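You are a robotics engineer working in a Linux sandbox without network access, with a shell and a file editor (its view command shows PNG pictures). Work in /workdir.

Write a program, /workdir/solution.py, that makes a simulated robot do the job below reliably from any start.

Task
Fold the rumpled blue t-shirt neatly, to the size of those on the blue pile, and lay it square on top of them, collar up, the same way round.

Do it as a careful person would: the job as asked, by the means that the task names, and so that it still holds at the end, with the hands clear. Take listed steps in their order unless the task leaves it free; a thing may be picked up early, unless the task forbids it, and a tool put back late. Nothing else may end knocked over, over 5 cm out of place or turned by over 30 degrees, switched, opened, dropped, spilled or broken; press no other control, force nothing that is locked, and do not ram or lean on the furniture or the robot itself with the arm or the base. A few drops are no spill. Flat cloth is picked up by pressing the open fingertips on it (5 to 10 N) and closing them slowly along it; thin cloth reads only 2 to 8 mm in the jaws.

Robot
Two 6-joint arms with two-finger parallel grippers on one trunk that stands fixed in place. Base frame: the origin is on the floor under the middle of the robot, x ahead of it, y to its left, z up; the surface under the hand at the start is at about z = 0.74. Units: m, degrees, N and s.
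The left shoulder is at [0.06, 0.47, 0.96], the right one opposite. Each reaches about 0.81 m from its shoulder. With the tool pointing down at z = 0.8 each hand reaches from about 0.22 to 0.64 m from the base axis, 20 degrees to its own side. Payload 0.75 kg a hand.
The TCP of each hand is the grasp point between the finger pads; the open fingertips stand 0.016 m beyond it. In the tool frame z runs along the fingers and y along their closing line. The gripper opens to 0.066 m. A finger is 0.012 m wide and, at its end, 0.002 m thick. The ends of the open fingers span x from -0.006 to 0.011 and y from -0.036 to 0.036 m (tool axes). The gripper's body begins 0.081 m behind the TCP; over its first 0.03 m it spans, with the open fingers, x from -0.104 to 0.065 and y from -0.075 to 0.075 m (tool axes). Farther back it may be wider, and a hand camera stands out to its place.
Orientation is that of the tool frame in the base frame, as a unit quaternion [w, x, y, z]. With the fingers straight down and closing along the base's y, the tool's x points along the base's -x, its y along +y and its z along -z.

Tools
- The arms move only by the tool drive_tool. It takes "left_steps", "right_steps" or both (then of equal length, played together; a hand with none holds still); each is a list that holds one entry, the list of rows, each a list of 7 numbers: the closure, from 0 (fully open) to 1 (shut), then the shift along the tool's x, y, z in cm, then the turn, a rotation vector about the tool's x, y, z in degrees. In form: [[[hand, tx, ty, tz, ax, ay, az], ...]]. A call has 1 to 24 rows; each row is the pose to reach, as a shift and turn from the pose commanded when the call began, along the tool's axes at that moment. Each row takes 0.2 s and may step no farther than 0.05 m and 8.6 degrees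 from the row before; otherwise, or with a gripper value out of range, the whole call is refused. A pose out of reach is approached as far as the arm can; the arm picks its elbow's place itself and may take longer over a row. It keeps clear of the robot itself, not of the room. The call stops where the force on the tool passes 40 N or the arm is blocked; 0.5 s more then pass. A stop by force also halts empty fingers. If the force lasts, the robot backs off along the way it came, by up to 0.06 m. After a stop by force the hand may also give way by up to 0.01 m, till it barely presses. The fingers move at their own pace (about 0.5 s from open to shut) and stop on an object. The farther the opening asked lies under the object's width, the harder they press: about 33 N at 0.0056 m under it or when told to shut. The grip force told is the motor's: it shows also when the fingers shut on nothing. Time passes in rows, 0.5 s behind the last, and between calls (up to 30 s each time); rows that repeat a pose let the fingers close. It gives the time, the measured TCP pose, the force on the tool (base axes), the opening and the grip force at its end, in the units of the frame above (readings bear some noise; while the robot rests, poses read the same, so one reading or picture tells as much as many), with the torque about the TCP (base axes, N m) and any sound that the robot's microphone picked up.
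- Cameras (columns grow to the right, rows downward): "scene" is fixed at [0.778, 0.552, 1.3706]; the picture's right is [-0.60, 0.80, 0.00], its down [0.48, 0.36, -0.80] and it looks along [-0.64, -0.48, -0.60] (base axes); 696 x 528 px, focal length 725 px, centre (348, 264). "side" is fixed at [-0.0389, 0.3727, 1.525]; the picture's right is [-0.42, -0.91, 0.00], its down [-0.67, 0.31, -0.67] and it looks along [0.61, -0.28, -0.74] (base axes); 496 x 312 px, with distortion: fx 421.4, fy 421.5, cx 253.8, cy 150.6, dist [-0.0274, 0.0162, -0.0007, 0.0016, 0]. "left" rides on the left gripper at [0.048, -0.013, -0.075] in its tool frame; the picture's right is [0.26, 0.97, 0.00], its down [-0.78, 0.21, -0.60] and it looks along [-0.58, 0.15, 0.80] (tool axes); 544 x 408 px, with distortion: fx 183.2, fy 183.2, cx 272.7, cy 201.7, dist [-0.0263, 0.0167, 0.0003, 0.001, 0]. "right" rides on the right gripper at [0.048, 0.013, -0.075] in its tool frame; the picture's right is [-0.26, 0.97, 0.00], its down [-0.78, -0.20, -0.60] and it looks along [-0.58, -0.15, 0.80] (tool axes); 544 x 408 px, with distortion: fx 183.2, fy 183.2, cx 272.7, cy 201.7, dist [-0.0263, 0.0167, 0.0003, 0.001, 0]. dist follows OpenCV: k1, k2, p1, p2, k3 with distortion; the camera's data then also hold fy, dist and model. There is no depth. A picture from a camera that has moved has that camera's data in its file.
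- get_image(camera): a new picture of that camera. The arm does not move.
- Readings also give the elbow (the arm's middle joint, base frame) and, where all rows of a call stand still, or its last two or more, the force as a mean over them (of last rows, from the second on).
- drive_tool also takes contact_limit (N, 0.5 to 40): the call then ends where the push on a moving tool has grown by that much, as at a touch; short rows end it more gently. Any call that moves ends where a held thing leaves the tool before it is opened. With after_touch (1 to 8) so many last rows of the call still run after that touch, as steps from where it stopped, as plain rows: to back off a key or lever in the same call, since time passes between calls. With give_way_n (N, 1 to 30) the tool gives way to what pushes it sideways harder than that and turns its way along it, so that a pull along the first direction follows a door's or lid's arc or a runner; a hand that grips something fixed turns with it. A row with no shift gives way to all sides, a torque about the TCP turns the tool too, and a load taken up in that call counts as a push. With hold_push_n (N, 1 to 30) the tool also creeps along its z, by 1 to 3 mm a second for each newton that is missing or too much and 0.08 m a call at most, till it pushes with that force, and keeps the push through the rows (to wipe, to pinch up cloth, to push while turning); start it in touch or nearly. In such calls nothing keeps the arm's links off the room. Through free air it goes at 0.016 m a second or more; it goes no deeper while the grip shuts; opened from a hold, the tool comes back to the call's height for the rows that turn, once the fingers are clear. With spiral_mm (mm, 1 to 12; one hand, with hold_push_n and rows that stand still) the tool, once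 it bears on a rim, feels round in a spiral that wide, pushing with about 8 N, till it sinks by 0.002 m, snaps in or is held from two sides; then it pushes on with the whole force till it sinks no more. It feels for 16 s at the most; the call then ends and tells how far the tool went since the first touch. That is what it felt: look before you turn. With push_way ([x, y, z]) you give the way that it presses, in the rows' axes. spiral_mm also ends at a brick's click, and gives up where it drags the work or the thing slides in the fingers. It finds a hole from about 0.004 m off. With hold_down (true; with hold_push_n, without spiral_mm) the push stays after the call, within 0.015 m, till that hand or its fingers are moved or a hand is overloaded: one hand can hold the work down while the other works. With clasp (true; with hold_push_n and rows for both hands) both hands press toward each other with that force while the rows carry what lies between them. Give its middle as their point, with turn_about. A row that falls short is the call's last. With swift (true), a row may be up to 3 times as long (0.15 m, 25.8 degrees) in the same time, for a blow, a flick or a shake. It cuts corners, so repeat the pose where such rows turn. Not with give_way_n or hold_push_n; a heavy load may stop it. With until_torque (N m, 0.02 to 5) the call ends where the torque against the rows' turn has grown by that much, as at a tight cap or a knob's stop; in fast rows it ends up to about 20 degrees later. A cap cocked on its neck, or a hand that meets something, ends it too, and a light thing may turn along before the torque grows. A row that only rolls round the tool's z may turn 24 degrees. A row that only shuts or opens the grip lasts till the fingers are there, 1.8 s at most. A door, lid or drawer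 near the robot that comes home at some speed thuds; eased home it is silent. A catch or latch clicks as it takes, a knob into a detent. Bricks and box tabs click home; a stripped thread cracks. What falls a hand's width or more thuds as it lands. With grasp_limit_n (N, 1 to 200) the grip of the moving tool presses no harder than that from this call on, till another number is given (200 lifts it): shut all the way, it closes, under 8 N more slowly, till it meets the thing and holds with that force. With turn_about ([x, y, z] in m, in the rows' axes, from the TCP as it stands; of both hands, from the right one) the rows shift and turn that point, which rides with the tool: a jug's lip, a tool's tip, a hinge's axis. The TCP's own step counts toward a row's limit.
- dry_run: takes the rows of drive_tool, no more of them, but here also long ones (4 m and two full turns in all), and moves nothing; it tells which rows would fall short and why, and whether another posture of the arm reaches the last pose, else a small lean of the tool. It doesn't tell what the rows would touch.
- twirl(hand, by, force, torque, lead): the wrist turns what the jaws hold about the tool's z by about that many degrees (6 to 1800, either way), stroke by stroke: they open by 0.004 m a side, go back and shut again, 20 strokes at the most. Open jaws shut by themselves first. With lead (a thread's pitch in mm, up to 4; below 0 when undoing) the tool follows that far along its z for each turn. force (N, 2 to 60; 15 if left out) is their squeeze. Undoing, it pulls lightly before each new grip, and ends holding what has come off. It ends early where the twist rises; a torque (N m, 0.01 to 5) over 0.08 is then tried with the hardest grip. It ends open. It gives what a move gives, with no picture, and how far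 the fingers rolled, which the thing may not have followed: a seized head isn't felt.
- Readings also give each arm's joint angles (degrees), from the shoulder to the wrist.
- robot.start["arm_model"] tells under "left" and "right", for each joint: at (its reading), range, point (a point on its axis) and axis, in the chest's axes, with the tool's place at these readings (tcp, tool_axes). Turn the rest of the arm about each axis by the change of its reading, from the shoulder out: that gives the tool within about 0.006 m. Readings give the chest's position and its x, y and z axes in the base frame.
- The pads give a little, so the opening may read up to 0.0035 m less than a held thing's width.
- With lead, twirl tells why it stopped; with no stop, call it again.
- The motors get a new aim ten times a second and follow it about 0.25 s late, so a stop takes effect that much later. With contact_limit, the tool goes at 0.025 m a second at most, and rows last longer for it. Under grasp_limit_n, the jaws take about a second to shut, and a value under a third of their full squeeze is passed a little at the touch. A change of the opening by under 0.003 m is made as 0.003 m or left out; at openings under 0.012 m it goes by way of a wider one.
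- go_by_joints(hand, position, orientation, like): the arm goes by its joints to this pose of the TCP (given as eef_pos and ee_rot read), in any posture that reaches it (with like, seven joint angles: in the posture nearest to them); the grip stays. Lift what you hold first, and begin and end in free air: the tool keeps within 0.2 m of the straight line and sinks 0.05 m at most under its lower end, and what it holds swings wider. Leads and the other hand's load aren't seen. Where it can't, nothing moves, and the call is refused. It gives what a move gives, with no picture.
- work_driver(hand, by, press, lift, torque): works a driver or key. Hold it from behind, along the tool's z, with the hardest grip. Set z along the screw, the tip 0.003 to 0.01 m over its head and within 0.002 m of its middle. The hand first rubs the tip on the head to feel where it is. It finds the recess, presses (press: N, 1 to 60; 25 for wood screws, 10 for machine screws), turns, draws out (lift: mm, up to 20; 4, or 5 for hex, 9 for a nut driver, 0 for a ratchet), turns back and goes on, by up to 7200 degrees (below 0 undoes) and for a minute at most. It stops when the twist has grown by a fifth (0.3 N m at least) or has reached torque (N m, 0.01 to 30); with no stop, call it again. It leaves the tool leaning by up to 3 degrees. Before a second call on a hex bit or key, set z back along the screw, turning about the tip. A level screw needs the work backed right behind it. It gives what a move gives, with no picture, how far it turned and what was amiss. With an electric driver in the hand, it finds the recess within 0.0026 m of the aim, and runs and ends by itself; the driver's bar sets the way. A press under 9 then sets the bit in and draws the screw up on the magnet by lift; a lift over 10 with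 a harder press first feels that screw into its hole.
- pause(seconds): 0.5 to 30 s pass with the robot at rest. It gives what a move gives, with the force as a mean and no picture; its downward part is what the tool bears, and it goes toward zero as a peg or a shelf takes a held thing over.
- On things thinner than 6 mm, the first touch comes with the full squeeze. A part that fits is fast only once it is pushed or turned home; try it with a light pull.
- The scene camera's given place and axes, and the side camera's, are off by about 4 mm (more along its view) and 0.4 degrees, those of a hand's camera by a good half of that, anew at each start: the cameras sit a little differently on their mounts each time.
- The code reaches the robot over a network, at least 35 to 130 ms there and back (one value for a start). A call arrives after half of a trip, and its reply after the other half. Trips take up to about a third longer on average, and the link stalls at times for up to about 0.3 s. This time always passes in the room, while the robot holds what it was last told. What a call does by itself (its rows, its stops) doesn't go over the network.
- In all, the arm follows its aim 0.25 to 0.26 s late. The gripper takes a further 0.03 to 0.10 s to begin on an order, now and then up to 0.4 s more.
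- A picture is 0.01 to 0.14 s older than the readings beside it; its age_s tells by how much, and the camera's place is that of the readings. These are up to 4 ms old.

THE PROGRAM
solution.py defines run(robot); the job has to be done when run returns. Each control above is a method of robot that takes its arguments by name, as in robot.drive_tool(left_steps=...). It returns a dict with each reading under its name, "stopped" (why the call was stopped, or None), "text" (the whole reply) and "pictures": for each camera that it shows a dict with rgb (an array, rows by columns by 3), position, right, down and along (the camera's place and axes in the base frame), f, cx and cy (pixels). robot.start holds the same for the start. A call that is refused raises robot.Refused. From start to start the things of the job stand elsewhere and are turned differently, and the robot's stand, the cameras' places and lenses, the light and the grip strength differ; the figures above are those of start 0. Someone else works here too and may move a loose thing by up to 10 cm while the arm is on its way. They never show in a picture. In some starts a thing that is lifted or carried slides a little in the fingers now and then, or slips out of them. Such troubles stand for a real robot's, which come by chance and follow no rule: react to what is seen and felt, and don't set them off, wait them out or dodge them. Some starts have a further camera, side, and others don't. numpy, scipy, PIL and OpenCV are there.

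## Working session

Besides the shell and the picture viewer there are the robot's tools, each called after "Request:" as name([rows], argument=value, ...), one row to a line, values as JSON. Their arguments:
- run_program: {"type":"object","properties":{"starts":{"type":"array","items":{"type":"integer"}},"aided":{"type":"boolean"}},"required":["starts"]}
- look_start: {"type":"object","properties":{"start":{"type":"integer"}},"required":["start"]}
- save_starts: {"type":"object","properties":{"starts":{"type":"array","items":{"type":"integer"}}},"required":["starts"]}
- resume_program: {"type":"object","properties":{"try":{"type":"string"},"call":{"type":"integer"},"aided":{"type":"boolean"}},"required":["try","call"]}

Start 0 reads:
t: 0.0
left_eef_pos: [0.3837, 0.4005, 1.0924]
left_ee_rot: [-0.004, 0.001, 1.0, 0.001]
left_contact_force: [-0.3, -1.3, 0.3]
left_torque: [0.03, 0.02, 0.0]
left_gripper_width: 0.066
left_grasp_force: 0.3
left_joint angles: [12.1, -4.8, 0.0, 89.4, 0.0, 95.9, 12.0]
left_elbow: [0.0928, 0.4632, 1.264]
right_eef_pos: [0.2881, -0.0338, 1.0472]
right_ee_rot: [-0.003, -0.001, 1.0, -0.005]
right_contact_force: [0.2, 0.6, 0.8]
right_torque: [-0.04, -0.03, 0.03]
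right_gripper_width: 0.066
right_grasp_force: 0.0
right_joint angles: [62.4, 29.6, 0.0, 49.7, 0.1, 101.4, 62.2]
right_elbow: [0.1531, -0.293, 1.1908]
chest position: [0.0001, -0.0001, 0.9599]
chest axes: [[1.0, 0.0, 0.0], [0.0, 1.0, 0.0], [0.0, 0.0, 1.0]]
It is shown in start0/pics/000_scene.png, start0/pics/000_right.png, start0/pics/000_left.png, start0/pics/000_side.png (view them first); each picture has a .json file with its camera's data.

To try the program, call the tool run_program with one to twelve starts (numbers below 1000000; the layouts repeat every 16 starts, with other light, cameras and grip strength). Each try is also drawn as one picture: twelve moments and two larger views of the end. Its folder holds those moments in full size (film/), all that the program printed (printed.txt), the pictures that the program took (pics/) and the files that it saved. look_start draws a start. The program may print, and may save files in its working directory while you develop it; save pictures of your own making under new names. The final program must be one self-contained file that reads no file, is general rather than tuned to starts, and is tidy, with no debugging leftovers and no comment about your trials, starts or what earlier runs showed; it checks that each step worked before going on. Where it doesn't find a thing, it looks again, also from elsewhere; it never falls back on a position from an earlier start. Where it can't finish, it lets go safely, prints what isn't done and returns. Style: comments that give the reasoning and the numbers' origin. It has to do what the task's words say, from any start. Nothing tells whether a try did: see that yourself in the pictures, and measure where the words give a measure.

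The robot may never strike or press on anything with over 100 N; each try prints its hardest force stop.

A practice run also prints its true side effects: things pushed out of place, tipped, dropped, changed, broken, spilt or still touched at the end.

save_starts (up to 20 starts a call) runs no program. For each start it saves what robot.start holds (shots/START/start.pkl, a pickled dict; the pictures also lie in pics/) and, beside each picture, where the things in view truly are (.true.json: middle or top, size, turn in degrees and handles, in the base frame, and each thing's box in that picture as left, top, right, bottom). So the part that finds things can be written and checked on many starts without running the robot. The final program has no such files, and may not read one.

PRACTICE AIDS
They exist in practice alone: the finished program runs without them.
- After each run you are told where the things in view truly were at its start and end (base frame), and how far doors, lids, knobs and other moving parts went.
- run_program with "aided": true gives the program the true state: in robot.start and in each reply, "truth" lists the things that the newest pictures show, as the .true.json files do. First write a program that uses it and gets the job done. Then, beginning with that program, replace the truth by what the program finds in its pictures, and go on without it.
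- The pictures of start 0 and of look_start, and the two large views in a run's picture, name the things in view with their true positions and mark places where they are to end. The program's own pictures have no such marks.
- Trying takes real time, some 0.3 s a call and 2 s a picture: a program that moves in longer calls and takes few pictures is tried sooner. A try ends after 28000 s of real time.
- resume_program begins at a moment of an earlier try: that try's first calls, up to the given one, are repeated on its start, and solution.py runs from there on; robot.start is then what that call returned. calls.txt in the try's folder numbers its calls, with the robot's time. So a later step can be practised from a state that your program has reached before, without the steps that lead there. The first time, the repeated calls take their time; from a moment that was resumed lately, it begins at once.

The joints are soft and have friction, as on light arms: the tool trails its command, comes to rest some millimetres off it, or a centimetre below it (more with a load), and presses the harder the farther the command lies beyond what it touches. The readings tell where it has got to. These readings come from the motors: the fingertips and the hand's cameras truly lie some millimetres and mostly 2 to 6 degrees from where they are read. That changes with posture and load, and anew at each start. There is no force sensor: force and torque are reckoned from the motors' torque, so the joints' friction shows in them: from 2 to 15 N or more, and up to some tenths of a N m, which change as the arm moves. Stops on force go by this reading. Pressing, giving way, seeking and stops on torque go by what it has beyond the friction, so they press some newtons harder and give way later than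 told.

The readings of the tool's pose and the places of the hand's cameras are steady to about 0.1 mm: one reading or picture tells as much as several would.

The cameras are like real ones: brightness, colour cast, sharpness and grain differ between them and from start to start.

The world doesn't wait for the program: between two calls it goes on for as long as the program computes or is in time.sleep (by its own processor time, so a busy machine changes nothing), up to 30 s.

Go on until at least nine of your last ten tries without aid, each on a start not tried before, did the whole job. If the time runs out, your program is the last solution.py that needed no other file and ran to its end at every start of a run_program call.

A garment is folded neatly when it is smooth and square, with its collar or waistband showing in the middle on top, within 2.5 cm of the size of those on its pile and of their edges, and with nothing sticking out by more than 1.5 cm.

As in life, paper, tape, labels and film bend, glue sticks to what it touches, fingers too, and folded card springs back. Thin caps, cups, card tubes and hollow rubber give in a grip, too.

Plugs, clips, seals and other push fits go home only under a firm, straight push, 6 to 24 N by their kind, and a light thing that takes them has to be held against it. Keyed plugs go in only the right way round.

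```bash
cd /workdir; ls -laR . | head -50; cat start0/pics/*.json; nproc; free -g; python3 -c "import cv2, scipy, numpy; print(cv2.__version__, scipy.__version__, numpy.__version__)"; pip list 2>/dev/null
```

```text
.:
total 16
drwxr-xr-x  4 agent agent 4096 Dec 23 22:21 .
drwxr-xr-x 22 root  root  4096 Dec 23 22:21 ..
drwxr-xr-x  2 agent agent 4096 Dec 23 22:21 pics
drwxr-xr-x  3 agent agent 4096 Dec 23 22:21 start0

./pics:
total 8
drwxr-xr-x 2 agent agent 4096 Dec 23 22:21 .
drwxr-xr-x 4 agent agent 4096 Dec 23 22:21 ..

./start0:
total 12
drwxr-xr-x 3 agent agent 4096 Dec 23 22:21 .
drwxr-xr-x 4 agent agent 4096 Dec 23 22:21 ..
drwxr-xr-x 2 agent agent 4096 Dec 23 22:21 pics

./start0/pics:
total 1324
drwxr-xr-x 2 agent agent   4096 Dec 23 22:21 .
drwxr-xr-x 3 agent agent   4096 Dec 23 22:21 ..
-rw-r--r-- 1 agent agent    273 Jan  1  1970 000_left.json
-rw-r--r-- 1 agent agent 283949 Jan  1  1970 000_left.png
-rw-r--r-- 1 agent agent    277 Jan  1  1970 000_right.json
-rw-r--r-- 1 agent agent 303382 Jan  1  1970 000_right.png
-rw-r--r-- 1 agent agent    195 Jan  1  1970 000_scene.json
-rw-r--r-- 1 agent agent 478082 Jan  1  1970 000_scene.png
-rw-r--r-- 1 agent agent    278 Jan  1  1970 000_side.json
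-rw-r--r-- 1 agent agent 255616 Jan  1  1970 000_side.png
{"position": [0.337, 0.3879, 1.1685], "right": [-0.2552, 0.9669, 0.0014], "down": [0.7801, 0.205, 0.5911], "along": [0.5712, 0.1519, -0.8066], "f": 183.2, "cx": 272.7, "cy": 201.7, "fy": 183.2, "dist": [-0.0263, 0.0167, 0.0003, 0.001, 0], "model": "radial", "age_s": 0.053}{"position": [0.2421, -0.0197, 1.1222], "right": [0.2534, 0.9672, -0.0143], "down": [0.7795, -0.1955, 0.5951], "along": [0.5729, -0.162, -0.8035], "f": 183.2, "cx": 272.7, "cy": 201.7, "fy": 183.2, "dist": [-0.0263, 0.0167, 0.0003, 0.001, 0], "model": "radial", "age_s": 0.031}{"position": [0.778, 0.552, 1.3706], "right": [-0.598, 0.8015, 0.0], "down": [0.4805, 0.3585, -0.8004], "along": [-0.6415, -0.4786, -0.5995], "f": 725.3, "cx": 348.0, "cy": 264.0, "age_s": 0.033}{"position": [-0.0389, 0.3727, 1.525], "right": [-0.4204, -0.9073, 0.0], "down": [-0.6739, 0.3123, -0.6696], "along": [0.6075, -0.2815, -0.7428], "f": 421.4, "cx": 253.8, "cy": 150.6, "fy": 421.5, "dist": [-0.0274, 0.0162, -0.0007, 0.0016, 0], "model": "radial", "age_s": 0.041}2
               total        used        free      shared  buff/cache   available
Mem:               3           0           3           0           0           3
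Swap:              0           0           0
4.12.0 1.16.1 2.3.5
```

View /workdir/start0/pics/000_scene.png

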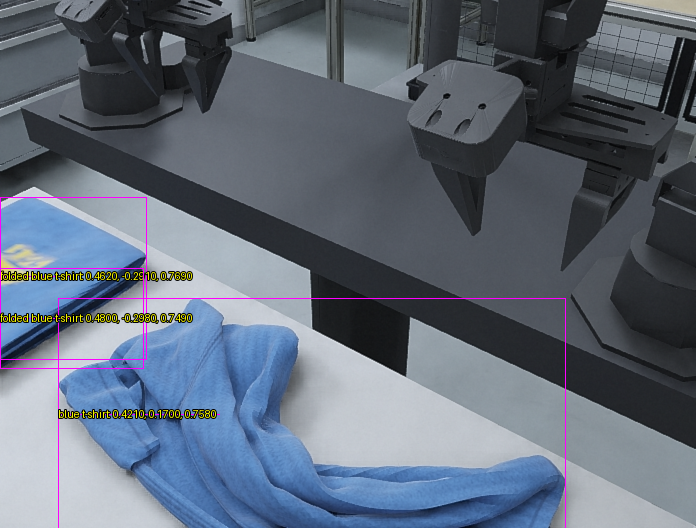

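View /workdir/start0/pics/000_right.png

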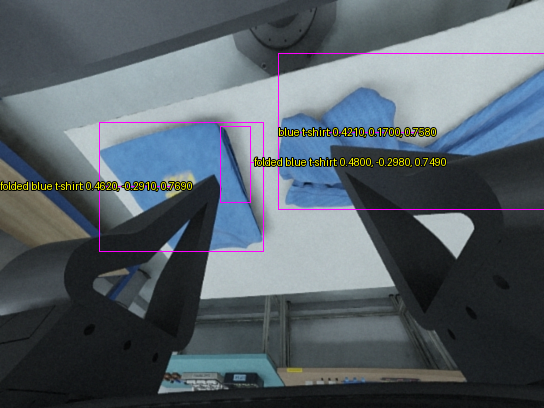

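View /workdir/start0/pics/000_left.png

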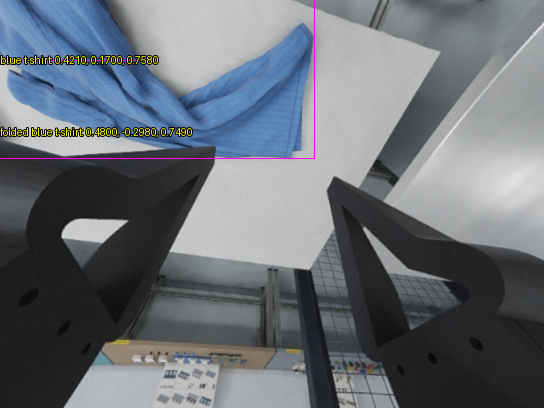

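View /workdir/start0/pics/000_side.png

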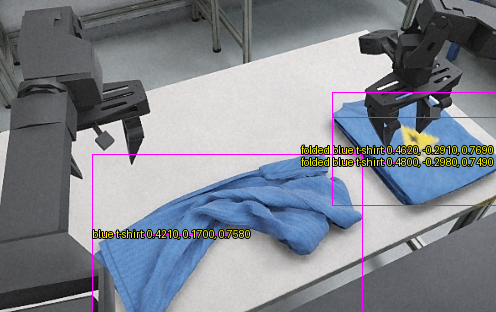

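Request:
save_starts(starts=[0,1,2,3,4,5,6,7,8,9,10,11,12,13,14,15])

```text
shots/0: start.pkl, pics/000_scene.true.json, pics/000_right.true.json, pics/000_left.true.json, pics/000_side.true.json
shots/1: start.pkl, pics/000_scene.true.json, pics/000_right.true.json, pics/000_left.true.json, pics/000_side.true.json
shots/2: start.pkl, pics/000_scene.true.json, pics/000_right.true.json, pics/000_left.true.json, pics/000_side.true.json
shots/3: start.pkl, pics/000_scene.true.json, pics/000_right.true.json, pics/000_left.true.json, pics/000_side.true.json
shots/4: start.pkl, pics/000_scene.true.json, pics/000_right.true.json, pics/000_left.true.json, pics/000_side.true.json
shots/5: start.pkl, pics/000_scene.true.json, pics/000_right.true.json, pics/000_left.true.json, pics/000_side.true.json
shots/6: start.pkl, pics/000_scene.true.json, pics/000_right.true.json, pics/000_left.true.json, pics/000_side.true.json
shots/7: start.pkl, pics/000_scene.true.json, pics/000_right.true.json, pics/000_left.true.json, pics/000_side.true.json
shots/8: start.pkl, pics/000_scene.true.json, pics/000_right.true.json, pics/000_left.true.json, pics/000_side.true.json
shots/9: start.pkl, pics/000_scene.true.json, pics/000_right.true.json, pics/000_left.true.json, pics/000_side.true.json
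shots/10: start.pkl, pics/000_scene.true.json, pics/000_right.true.json, pics/000_left.true.json, pics/000_side.true.json
shots/11: start.pkl, pics/000_scene.true.json, pics/000_right.true.json, pics/000_left.true.json, pics/000_side.true.json
shots/12: start.pkl, pics/000_scene.true.json, pics/000_right.true.json, pics/000_left.true.json, pics/000_side.true.json
shots/13: start.pkl, pics/000_scene.true.json, pics/000_right.true.json, pics/000_left.true.json, pics/000_side.true.json
shots/14: start.pkl, pics/000_scene.true.json, pics/000_right.true.json, pics/000_left.true.json, pics/000_side.true.json
shots/15: start.pkl, pics/000_scene.true.json, pics/000_right.true.json, pics/000_left.true.json, pics/000_side.true.json
```

```bash
cd /workdir; ls shots/0/pics shots/1/pics; cat shots/0/pics/000_scene.true.json; echo; python3 -c "
import pickle
d=pickle.load(open('shots/0/start.pkl','rb'))
for k,v in d.items():
    if k=='pictures':
        for c,p in v.items(): print(c,{a:(b.shape if hasattr(b,'shape') and a=='rgb' else b) for a,b in p.items()})
    else: print(k,':',v)
"
```

```text
shots/0/pics:
000_left.json
000_left.png
000_left.true.json
000_right.json
000_right.png
000_right.true.json
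000_scene.json
000_scene.png
000_scene.true.json
000_side.json
000_side.png
000_side.true.json

shots/1/pics:
000_left.json
000_left.png
000_left.true.json
000_right.json
000_right.png
000_right.true.json
000_scene.json
000_scene.png
000_scene.true.json
000_side.json
000_side.png
000_side.true.json
{"time_s": 0.0, "things": [{"name": "blue t-shirt", "centre": [0.421, 0.17, 0.758], "corners": [[0.5, 0.479, 0.742], [0.275, 0.451, 0.751], [0.306, -0.042, 0.767], [0.504, -0.07, 0.756]], "top_z": 0.802, "own_corners": [[0.475, 0.498, 0.742], [0.5, 0.479, 0.742], [0.412, -0.069, 0.741], [0.47, -0.061, 0.761]], "lies_open": 0.31, "neck": [0.34, 0.13, 0.741], "box": [58, 298, 565, 528]}, {"name": "folded blue t-shirt", "centre": [0.462, -0.291, 0.769], "size": [0.286, 0.372, 0.02], "yaw": -89.0, "tilt": 0, "foot_top_z": [0.76, 0.779], "box": [0, 197, 146, 359]}, {"name": "folded blue t-shirt", "centre": [0.48, -0.298, 0.749], "size": [0.286, 0.372, 0.02], "yaw": -91.0, "tilt": 0, "foot_top_z": [0.736, 0.762], "box": [0, 268, 143, 368]}]}
stopped : None
text : t: 0.0
left_eef_pos: [0.3837, 0.4005, 1.0924]
left_ee_rot: [-0.004, 0.001, 1.0, 0.001]
left_contact_force: [-0.3, -1.3, 0.3]
left_torque: [0.03, 0.02, 0.0]
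left_gripper_width: 0.066
left_grasp_force: 0.3
left_joint angles: [12.1, -4.8, 0.0, 89.4, 0.0, 95.9, 12.0]
left_elbow: [0.0928, 0.4632, 1.264]
right_eef_pos: [0.2881, -0.0338, 1.0472]
right_ee_rot: [-0.003, -0.001, 1.0, -0.005]
right_contact_force: [0.2, 0.6, 0.8]
right_torque: [-0.04, -0.03, 0.03]
right_gripper_width: 0.066
right_grasp_force: 0.0
right_joint angles: [62.4, 29.6, 0.0, 49.7, 0.1, 101.4, 62.2]
right_elbow: [0.1531, -0.293, 1.1908]
chest position: [0.0001, -0.0001, 0.9599]
chest axes: [[1.0, 0.0, 0.0], [0.0, 1.0, 0.0], [0.0, 0.0, 1.0]]
t : 0.0
left_eef_pos : [0.3837, 0.4005, 1.0924]
left_ee_rot : [-0.004, 0.001, 1.0, 0.001]
left_contact_force : [-0.3, -1.3, 0.3]
left_torque : [0.03, 0.02, 0.0]
left_gripper_width : 0.066
left_grasp_force : 0.3
left_joint angles : [12.1, -4.8, 0.0, 89.4, 0.0, 95.9, 12.0]
left_elbow : [0.0928, 0.4632, 1.264]
right_eef_pos : [0.2881, -0.0338, 1.0472]
right_ee_rot : [-0.003, -0.001, 1.0, -0.005]
right_contact_force : [0.2, 0.6, 0.8]
right_torque : [-0.04, -0.03, 0.03]
right_gripper_width : 0.066
right_grasp_force : 0.0
right_joint angles : [62.4, 29.6, 0.0, 49.7, 0.1, 101.4, 62.2]
right_elbow : [0.1531, -0.293, 1.1908]
chest position : [0.0001, -0.0001, 0.9599]
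chest axes : [[1.0, 0.0, 0.0], [0.0, 1.0, 0.0], [0.0, 0.0, 1.0]]
scene {'position': array([0.778 , 0.552 , 1.3706]), 'right': array([-0.598 ,  0.8015,  0.    ]), 'down': array([ 0.4805,  0.3585, -0.8004]), 'along': array([-0.6415, -0.4786, -0.5995]), 'f': 725.3, 'cx': 348.0, 'cy': 264.0, 'age_s': 0.033, 'rgb': (528, 696, 3)}
right {'position': array([ 0.2421, -0.0197,  1.1222]), 'right': array([ 0.2534,  0.9672, -0.0143]), 'down': array([ 0.7795, -0.1955,  0.5951]), 'along': array([ 0.5729, -0.162 , -0.8035]), 'f': 183.2, 'cx': 272.7, 'cy': 201.7, 'fy': 183.2, 'dist': array([-0.0263,  0.0167,  0.0003,  0.001 ,  0.    ]), 'model': 'radial', 'age_s': 0.031, 'rgb': (408, 544, 3)}
left {'position': array([0.337 , 0.3879, 1.1685]), 'right': array([-0.2552,  0.9669,  0.0014]), 'down': array([0.7801, 0.205 , 0.5911]), 'along': array([ 0.5712,  0.1519, -0.8066]), 'f': 183.2, 'cx': 272.7, 'cy': 201.7, 'fy': 183.2, 'dist': array([-0.0263,  0.0167,  0.0003,  0.001 ,  0.    ]), 'model': 'radial', 'age_s': 0.053, 'rgb': (408, 544, 3)}
side {'position': array([-0.0389,  0.3727,  1.525 ]), 'right': array([-0.4204, -0.9073,  0.    ]), 'down': array([-0.6739,  0.3123, -0.6696]), 'along': array([ 0.6075, -0.2815, -0.7428]), 'f': 421.4, 'cx': 253.8, 'cy': 150.6, 'fy': 421.5, 'dist': array([-0.0274,  0.0162, -0.0007,  0.0016,  0.    ]), 'model': 'radial', 'age_s': 0.041, 'rgb': (312, 496, 3)}
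arm_model : {'left': {'at': [12.12, -4.8, 0.0, 89.41, 0.02, 95.94, 12.01], 'range': [[-175.0, 175.0], [-104.0, 70.0], [0.0, 0.0], [2.0, 178.0], [-175.0, 175.0], [-105.0, 126.0], [-175.0, 175.0]], 'point': [[0.06, 0.47, -0.048], [0.06, 0.47, 0.0], [0.06, 0.47, 0.0], [0.0935, 0.4628, 0.3039], [0.2882, 0.421, 0.3227], [0.3855, 0.4001, 0.3321], [0.3845, 0.4003, 0.2274]], 'axis': [[0.0, 0.0, -1.0], [0.2099, 0.9777, 0.0], [0.0, 0.0, 0.0], [0.2099, 0.9777, 0.0], [-0.9734, 0.209, -0.0939], [0.2099, 0.9777, -0.0003], [0.0094, -0.0017, 1.0]], 'slides': [False, False, False, False, False, False, False], 'tcp': [0.3837, 0.4005, 0.1324], 'tool_axes': [[-1.0, 0.0011, 0.0086], [0.0012, 1.0, 0.0017], [-0.0086, 0.0017, -1.0]]}, 'right': {'at': [62.38, 29.62, 0.0, 49.74, 0.1, 101.41, 62.22], 'range': [[-175.0, 175.0], [-104.0, 70.0], [0.0, 0.0], [2.0, 178.0], [-175.0, 175.0], [-105.0, 126.0], [-175.0, 175.0]], 'point': [[0.06, -0.47, -0.0481], [0.06, -0.47, 0.0], [0.06, -0.47, 0.0], [0.1527, -0.2928, 0.2314], [0.2439, -0.1186, 0.2683], [0.2894, -0.0315, 0.2867], [0.2886, -0.0327, 0.182]], 'axis': [[0.0, 0.0, 1.0], [-0.886, 0.4636, 0.0], [0.0, 0.0, 0.0], [-0.886, 0.4636, 0.0], [0.4557, 0.8708, 0.1846], [-0.8862, 0.4634, 0.0016], [-0.0078, -0.0113, -0.9999]], 'slides': [False, False, False, False, False, False, False], 'tcp': [0.288, -0.0338, 0.087], 'tool_axes': [[-1.0, -0.0023, 0.007], [-0.0024, 0.9999, -0.0113], [-0.007, -0.0113, -0.9999]]}}
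```

```bash
cd /workdir; mkdir -p dev; cat > dev/mont.py <<'E'
import pickle, json, numpy as np, cv2
for grp in range(4):
    rows=[]
    for s in range(grp*4,grp*4+4):
        d=pickle.load(open(f'shots/{s}/start.pkl','rb'))
        ims=[]
        for c in ['scene','side','left','right']:
            if c in d['pictures']:
                im=d['pictures'][c]['rgb']
                im=cv2.resize(im,(480,360))
            else: im=np.zeros((360,480,3),np.uint8)
            ims.append(im)
        r=np.hstack(ims).copy(); cv2.putText(r,str(s),(5,25),0,1,(255,0,0),2)
        rows.append(r)
    cv2.imwrite(f'dev/m{grp}.png',np.vstack(rows)[:,:,::-1])
for s in range(16):
    d=pickle.load(open(f'shots/{s}/start.pkl','rb'))
    print(s, list(d['pictures']), d['left_eef_pos'], d['right_eef_pos'], d['chest position'], d['arm_model']['left']['point'][1], d['pictures']['scene']['position'],d['pictures']['scene']['f'],d['pictures']['scene']['rgb'].shape, d['pictures']['left']['f'],d['pictures']['left']['rgb'].shape)
    th={}
    for c in d['pictures']:
        t=json.load(open(f'shots/{s}/pics/000_{c}.true.json'))
        for x in t['things']:
            x.pop('box'); th[json.dumps(x)]=1
    for x in th: print('   ',x)
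E
python3 dev/mont.py
```

```text
0 ['scene', 'right', 'left', 'side'] [0.3837, 0.4005, 1.0924] [0.2881, -0.0338, 1.0472] [0.0001, -0.0001, 0.9599] [0.06, 0.47, 0.0] [0.778  0.552  1.3706] 725.3 (528, 696, 3) 183.2 (408, 544, 3)Traceback (most recent call last):
  File "/workdir/dev/mont.py", line 23, in <module>
    x.pop('box'); th[json.dumps(x)]=1
    ~~~~~^^^^^^^
KeyError: 'box'
```

```bash
cd /workdir; sed -i "s/x.pop('box');/x.pop('box',0);/" dev/mont.py; python3 dev/mont.py
```

```text
0 ['scene', 'right', 'left', 'side'] [0.3837, 0.4005, 1.0924] [0.2881, -0.0338, 1.0472] [0.0001, -0.0001, 0.9599] [0.06, 0.47, 0.0] [0.778  0.552  1.3706] 725.3 (528, 696, 3) 183.2 (408, 544, 3)
    {"name": "blue t-shirt", "centre": [0.421, 0.17, 0.758], "corners": [[0.5, 0.479, 0.742], [0.275, 0.451, 0.751], [0.306, -0.042, 0.767], [0.504, -0.07, 0.756]], "top_z": 0.802, "own_corners": [[0.475, 0.498, 0.742], [0.5, 0.479, 0.742], [0.412, -0.069, 0.741], [0.47, -0.061, 0.761]], "lies_open": 0.31, "neck": [0.34, 0.13, 0.741]}
    {"name": "folded blue t-shirt", "centre": [0.462, -0.291, 0.769], "size": [0.286, 0.372, 0.02], "yaw": -89.0, "tilt": 0, "foot_top_z": [0.76, 0.779]}
    {"name": "folded blue t-shirt", "centre": [0.48, -0.298, 0.749], "size": [0.286, 0.372, 0.02], "yaw": -91.0, "tilt": 0, "foot_top_z": [0.736, 0.762]}
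1 ['scene', 'right', 'left', 'side'] [0.3324, 0.2539, 1.0508] [0.2868, -0.0443, 1.0544] [-0.0, 0.0001, 0.9601] [0.06, 0.47, 0.0] [ 0.9483 -0.0086  1.27  ] 725.3 (528, 696, 3) 183.2 (408, 544, 3)
    {"name": "blue t-shirt", "centre": [0.511, 0.127, 0.758], "corners": [[0.406, 0.425, 0.751], [0.367, -0.067, 0.767], [0.56, -0.123, 0.756], [0.633, 0.422, 0.742]], "top_z": 0.802, "own_corners": [[0.61, 0.444, 0.742], [0.633, 0.422, 0.742], [0.469, -0.108, 0.741], [0.527, -0.109, 0.761]], "lies_open": 0.31, "neck": [0.426, 0.099, 0.741]}
2 ['scene', 'right', 'left', 'side'] [0.3909, 0.4278, 1.0434] [0.3537, -0.002, 0.9598] [-0.0, -0.0001, 0.9601] [0.06, 0.47, 0.0] [0.8699 0.2363 1.3743] 725.3 (528, 696, 3) 183.2 (408, 544, 3)
    {"name": "blue t-shirt", "centre": [0.435, 0.129, 0.758], "corners": [[0.513, 0.439, 0.742], [0.288, 0.409, 0.751], [0.321, -0.084, 0.767], [0.519, -0.111, 0.756]], "top_z": 0.802, "own_corners": [[0.487, 0.457, 0.742], [0.513, 0.439, 0.742], [0.427, -0.11, 0.741], [0.485, -0.102, 0.761]], "lies_open": 0.31, "neck": [0.354, 0.089, 0.741]}
    {"name": "folded blue t-shirt", "centre": [0.462, -0.291, 0.769], "size": [0.286, 0.372, 0.02], "yaw": -89.0, "tilt": 0, "foot_top_z": [0.76, 0.779]}
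    {"name": "folded blue t-shirt", "centre": [0.48, -0.298, 0.749], "size": [0.286, 0.372, 0.02], "yaw": -91.0, "tilt": 0, "foot_top_z": [0.736, 0.762]}
3 ['scene', 'right', 'left', 'side'] [0.3196, 0.2702, 1.0883] [0.2902, -0.0004, 1.0386] [0.0, 0.0, 0.9601] [0.06, 0.47, 0.0] [0.8924 0.088  1.3551] 710.0 (528, 696, 3) 183.2 (408, 544, 3)
    {"name": "blue t-shirt", "centre": [0.518, 0.148, 0.758], "corners": [[0.536, 0.467, 0.742], [0.321, 0.396, 0.751], [0.446, -0.083, 0.767], [0.646, -0.072, 0.756]], "top_z": 0.802, "own_corners": [[0.508, 0.48, 0.742], [0.536, 0.467, 0.742], [0.555, -0.088, 0.741], [0.61, -0.07, 0.761]], "lies_open": 0.31, "neck": [0.446, 0.094, 0.741]}
    {"name": "folded blue t-shirt", "centre": [0.462, -0.291, 0.769], "size": [0.286, 0.372, 0.02], "yaw": -89.0, "tilt": 0, "foot_top_z": [0.76, 0.779]}
4 ['scene', 'right', 'left', 'side'] [0.3477, 0.2325, 1.065] [0.3481, -0.0607, 0.9612] [-0.0, -0.0, 0.9601] [0.06, 0.47, 0.0] [ 0.8935 -0.0771  1.2837] 725.3 (528, 696, 3) 183.2 (408, 544, 3)
    {"name": "blue t-shirt", "centre": [0.484, 0.123, 0.758], "corners": [[0.477, 0.442, 0.742], [0.268, 0.354, 0.751], [0.43, -0.112, 0.767], [0.629, -0.086, 0.756]], "top_z": 0.802, "own_corners": [[0.448, 0.454, 0.742], [0.477, 0.442, 0.742], [0.54, -0.109, 0.741], [0.593, -0.087, 0.761]], "lies_open": 0.31, "neck": [0.417, 0.063, 0.741]}
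    {"name": "folded blue t-shirt", "centre": [0.462, -0.341, 0.769], "size": [0.286, 0.372, 0.02], "yaw": -89.0, "tilt": 0, "foot_top_z": [0.76, 0.779]}
    {"name": "folded blue t-shirt", "centre": [0.48, -0.348, 0.749], "size": [0.286, 0.372, 0.02], "yaw": -91.0, "tilt": 0, "foot_top_z": [0.736, 0.762]}
5 ['scene', 'right', 'left', 'side'] [0.4378, 0.3481, 0.9932] [0.3459, -0.0741, 1.0131] [0.0, -0.0001, 0.9601] [0.06, 0.47, 0.0] [0.8015 0.1354 1.4417] 725.3 (528, 696, 3) 183.2 (408, 544, 3)
    {"name": "blue t-shirt", "centre": [0.469, 0.175, 0.758], "corners": [[0.487, 0.494, 0.742], [0.272, 0.422, 0.751], [0.397, -0.056, 0.767], [0.597, -0.045, 0.756]], "top_z": 0.802, "own_corners": [[0.458, 0.507, 0.742], [0.487, 0.494, 0.742], [0.507, -0.061, 0.741], [0.562, -0.042, 0.761]], "lies_open": 0.31, "neck": [0.397, 0.121, 0.741]}
    {"name": "folded blue t-shirt", "centre": [0.462, -0.341, 0.769], "size": [0.286, 0.372, 0.02], "yaw": -89.0, "tilt": 0, "foot_top_z": [0.76, 0.779]}
    {"name": "folded blue t-shirt", "centre": [0.48, -0.348, 0.749], "size": [0.286, 0.372, 0.02], "yaw": -91.0, "tilt": 0, "foot_top_z": [0.736, 0.762]}
6 ['scene', 'right', 'left', 'side'] [0.3902, 0.2911, 1.036] [0.3468, -0.0712, 1.018] [0.0, -0.0001, 0.9599] [0.06, 0.47, 0.0] [ 0.7302 -0.2325  1.3467] 725.3 (528, 696, 3) 183.2 (408, 544, 3)
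    {"name": "blue t-shirt", "centre": [0.425, 0.115, 0.758], "corners": [[0.498, 0.426, 0.742], [0.274, 0.393, 0.751], [0.314, -0.1, 0.767], [0.513, -0.124, 0.756]], "top_z": 0.802, "own_corners": [[0.472, 0.444, 0.742], [0.498, 0.426, 0.742], [0.421, -0.124, 0.741], [0.478, -0.115, 0.761]], "lies_open": 0.31, "neck": [0.345, 0.074, 0.741]}
    {"name": "folded blue t-shirt", "centre": [0.462, -0.341, 0.769], "size": [0.286, 0.372, 0.02], "yaw": -89.0, "tilt": 0, "foot_top_z": [0.76, 0.779]}
    {"name": "folded blue t-shirt", "centre": [0.48, -0.348, 0.749], "size": [0.286, 0.372, 0.02], "yaw": -91.0, "tilt": 0, "foot_top_z": [0.736, 0.762]}
7 ['scene', 'right', 'left', 'side'] [0.3922, 0.4566, 1.0913] [0.3505, -0.0439, 0.9819] [-0.0, 0.0001, 0.9599] [0.06, 0.47, 0.0] [0.7734 0.4129 1.5204] 725.3 (528, 696, 3) 183.2 (408, 544, 3)
    {"name": "blue t-shirt", "centre": [0.508, 0.148, 0.758], "corners": [[0.559, 0.463, 0.742], [0.338, 0.415, 0.751], [0.412, -0.074, 0.767], [0.612, -0.084, 0.756]], "top_z": 0.802, "own_corners": [[0.533, 0.48, 0.742], [0.559, 0.463, 0.742], [0.52, -0.09, 0.741], [0.577, -0.078, 0.761]], "lies_open": 0.31, "neck": [0.431, 0.101, 0.741]}
    {"name": "folded blue t-shirt", "centre": [0.462, -0.291, 0.769], "size": [0.286, 0.372, 0.02], "yaw": -89.0, "tilt": 0, "foot_top_z": [0.76, 0.779]}
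    {"name": "folded blue t-shirt", "centre": [0.48, -0.298, 0.749], "size": [0.286, 0.372, 0.02], "yaw": -91.0, "tilt": 0, "foot_top_z": [0.736, 0.762]}
8 ['scene', 'right', 'left', 'side'] [0.3176, 0.2731, 1.0835] [0.3457, -0.0751, 1.0004] [0.0, 0.0, 0.9598] [0.06, 0.47, 0.0] [-0.0586  0.417   1.3933] 725.3 (528, 696, 3) 183.2 (408, 544, 3)
    {"name": "blue t-shirt", "centre": [0.431, 0.142, 0.758], "corners": [[0.483, 0.457, 0.742], [0.262, 0.409, 0.751], [0.335, -0.079, 0.767], [0.535, -0.09, 0.756]], "top_z": 0.802, "own_corners": [[0.456, 0.474, 0.742], [0.483, 0.457, 0.742], [0.443, -0.096, 0.741], [0.5, -0.084, 0.761]], "lies_open": 0.31, "neck": [0.354, 0.096, 0.741]}
    {"name": "folded blue t-shirt", "centre": [0.462, -0.341, 0.769], "size": [0.286, 0.372, 0.02], "yaw": -89.0, "tilt": 0, "foot_top_z": [0.76, 0.779]}
    {"name": "folded blue t-shirt", "centre": [0.48, -0.348, 0.749], "size": [0.286, 0.372, 0.02], "yaw": -91.0, "tilt": 0, "foot_top_z": [0.736, 0.762]}
9 ['scene', 'right', 'left', 'side'] [0.3784, 0.2663, 1.0527] [0.2847, -0.0524, 1.0401] [-0.0002, 0.0001, 0.96] [0.06, 0.47, 0.0] [0.7545 0.0286 1.4625] 725.3 (528, 696, 3) 183.2 (408, 544, 3)
    {"name": "blue t-shirt", "centre": [0.49, 0.09, 0.758], "corners": [[0.588, 0.394, 0.742], [0.362, 0.379, 0.751], [0.362, -0.115, 0.767], [0.558, -0.155, 0.756]], "top_z": 0.802, "own_corners": [[0.564, 0.414, 0.742], [0.588, 0.394, 0.742], [0.467, -0.148, 0.741], [0.524, -0.144, 0.761]], "lies_open": 0.31, "neck": [0.407, 0.055, 0.741]}
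    {"name": "folded blue t-shirt", "centre": [0.462, -0.341, 0.769], "size": [0.286, 0.372, 0.02], "yaw": -89.0, "tilt": 0, "foot_top_z": [0.76, 0.779]}
10 ['scene', 'right', 'left', 'side'] [0.4572, 0.2965, 0.9994] [0.2855, -0.0514, 1.0529] [-0.0, 0.0, 0.9601] [0.06, 0.47, 0.0] [0.8673 0.1969 1.4137] 725.3 (528, 696, 3) 183.2 (408, 544, 3)
    {"name": "blue t-shirt", "centre": [0.526, 0.106, 0.758], "corners": [[0.597, 0.417, 0.742], [0.373, 0.383, 0.751], [0.417, -0.109, 0.767], [0.616, -0.132, 0.756]], "top_z": 0.802, "own_corners": [[0.571, 0.436, 0.742], [0.597, 0.417, 0.742], [0.524, -0.133, 0.741], [0.581, -0.124, 0.761]], "lies_open": 0.31, "neck": [0.446, 0.064, 0.741]}
11 ['scene', 'right', 'left', 'side'] [0.4156, 0.3898, 1.0147] [0.2843, -0.0578, 1.0452] [0.0, -0.0, 0.9599] [0.06, 0.47, 0.0] [0.7903 0.5479 1.3418] 725.3 (528, 696, 3) 183.2 (408, 544, 3)
    {"name": "blue t-shirt", "centre": [0.498, 0.093, 0.758], "corners": [[0.563, 0.406, 0.742], [0.339, 0.367, 0.751], [0.393, -0.124, 0.767], [0.592, -0.143, 0.756]], "top_z": 0.802, "own_corners": [[0.537, 0.423, 0.742], [0.563, 0.406, 0.742], [0.5, -0.146, 0.741], [0.557, -0.136, 0.761]], "lies_open": 0.31, "neck": [0.419, 0.05, 0.741]}
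    {"name": "folded blue t-shirt", "centre": [0.462, -0.341, 0.769], "size": [0.286, 0.372, 0.02], "yaw": -89.0, "tilt": 0, "foot_top_z": [0.76, 0.779]}
12 ['scene', 'right', 'left', 'side'] [0.3394, 0.2443, 1.036] [0.2893, -0.0194, 1.0358] [0.0001, 0.0, 0.9601] [0.06, 0.47, 0.0] [0.8387 0.3758 1.3564] 725.3 (528, 696, 3) 183.2 (408, 544, 3)
    {"name": "blue t-shirt", "centre": [0.527, 0.095, 0.758], "corners": [[0.431, 0.396, 0.751], [0.377, -0.095, 0.767], [0.568, -0.156, 0.756], [0.658, 0.386, 0.742]], "top_z": 0.802, "own_corners": [[0.636, 0.409, 0.742], [0.658, 0.386, 0.742], [0.478, -0.139, 0.741], [0.536, -0.141, 0.761]], "lies_open": 0.31, "neck": [0.441, 0.07, 0.741]}
13 ['scene', 'right', 'left', 'side'] [0.3471, 0.3135, 1.0475] [0.3515, -0.0415, 0.9843] [-0.0002, -0.0002, 0.9602] [0.06, 0.47, 0.0] [0.7261 0.579  1.2872] 725.3 (528, 696, 3) 183.2 (408, 544, 3)
    {"name": "blue t-shirt", "centre": [0.513, 0.12, 0.758], "corners": [[0.542, 0.438, 0.742], [0.324, 0.374, 0.751], [0.433, -0.108, 0.767], [0.634, -0.104, 0.756]], "top_z": 0.802, "own_corners": [[0.514, 0.453, 0.742], [0.542, 0.438, 0.742], [0.542, -0.117, 0.741], [0.598, -0.101, 0.761]], "lies_open": 0.31, "neck": [0.44, 0.068, 0.741]}
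    {"name": "folded blue t-shirt", "centre": [0.512, -0.341, 0.769], "size": [0.286, 0.372, 0.02], "yaw": -89.0, "tilt": 0, "foot_top_z": [0.76, 0.779]}
    {"name": "folded blue t-shirt", "centre": [0.53, -0.348, 0.749], "size": [0.286, 0.372, 0.02], "yaw": -91.0, "tilt": 0, "foot_top_z": [0.736, 0.762]}
14 ['scene', 'right', 'left', 'side'] [0.3851, 0.3464, 1.0894] [0.3527, -0.026, 0.9832] [-0.0, 0.0002, 0.9599] [0.06, 0.47, 0.0] [0.7665 0.305  1.4899] 725.3 (528, 696, 3) 183.2 (408, 544, 3)
    {"name": "blue t-shirt", "centre": [0.515, 0.119, 0.758], "corners": [[0.599, 0.427, 0.742], [0.374, 0.402, 0.751], [0.396, -0.091, 0.767], [0.594, -0.123, 0.756]], "top_z": 0.802, "own_corners": [[0.574, 0.446, 0.742], [0.599, 0.427, 0.742], [0.502, -0.119, 0.741], [0.56, -0.113, 0.761]], "lies_open": 0.31, "neck": [0.434, 0.081, 0.741]}
    {"name": "folded blue t-shirt", "centre": [0.512, -0.341, 0.769], "size": [0.286, 0.372, 0.02], "yaw": -89.0, "tilt": 0, "foot_top_z": [0.76, 0.779]}
    {"name": "folded blue t-shirt", "centre": [0.53, -0.348, 0.749], "size": [0.286, 0.372, 0.02], "yaw": -91.0, "tilt": 0, "foot_top_z": [0.736, 0.762]}
15 ['scene', 'right', 'left', 'side'] [0.3382, 0.285, 0.9969] [0.3518, -0.0387, 1.0149] [-0.0001, -0.0001, 0.9601] [0.06, 0.47, 0.0] [0.846  0.0041 1.3852] 725.3 (528, 696, 3) 183.2 (408, 544, 3)
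    {"name": "blue t-shirt", "centre": [0.491, 0.186, 0.758], "corners": [[0.505, 0.505, 0.742], [0.291, 0.431, 0.751], [0.421, -0.045, 0.767], [0.622, -0.032, 0.756]], "top_z": 0.802, "own_corners": [[0.477, 0.518, 0.742], [0.505, 0.505, 0.742], [0.531, -0.049, 0.741], [0.586, -0.031, 0.761]], "lies_open": 0.31, "neck": [0.42, 0.131, 0.741]}
    {"name": "folded blue t-shirt", "centre": [0.462, -0.291, 0.769], "size": [0.286, 0.372, 0.02], "yaw": -89.0, "tilt": 0, "foot_top_z": [0.76, 0.779]}
    {"name": "folded blue t-shirt", "centre": [0.48, -0.298, 0.749], "size": [0.286, 0.372, 0.02], "yaw": -91.0, "tilt": 0, "foot_top_z": [0.736, 0.762]}
```

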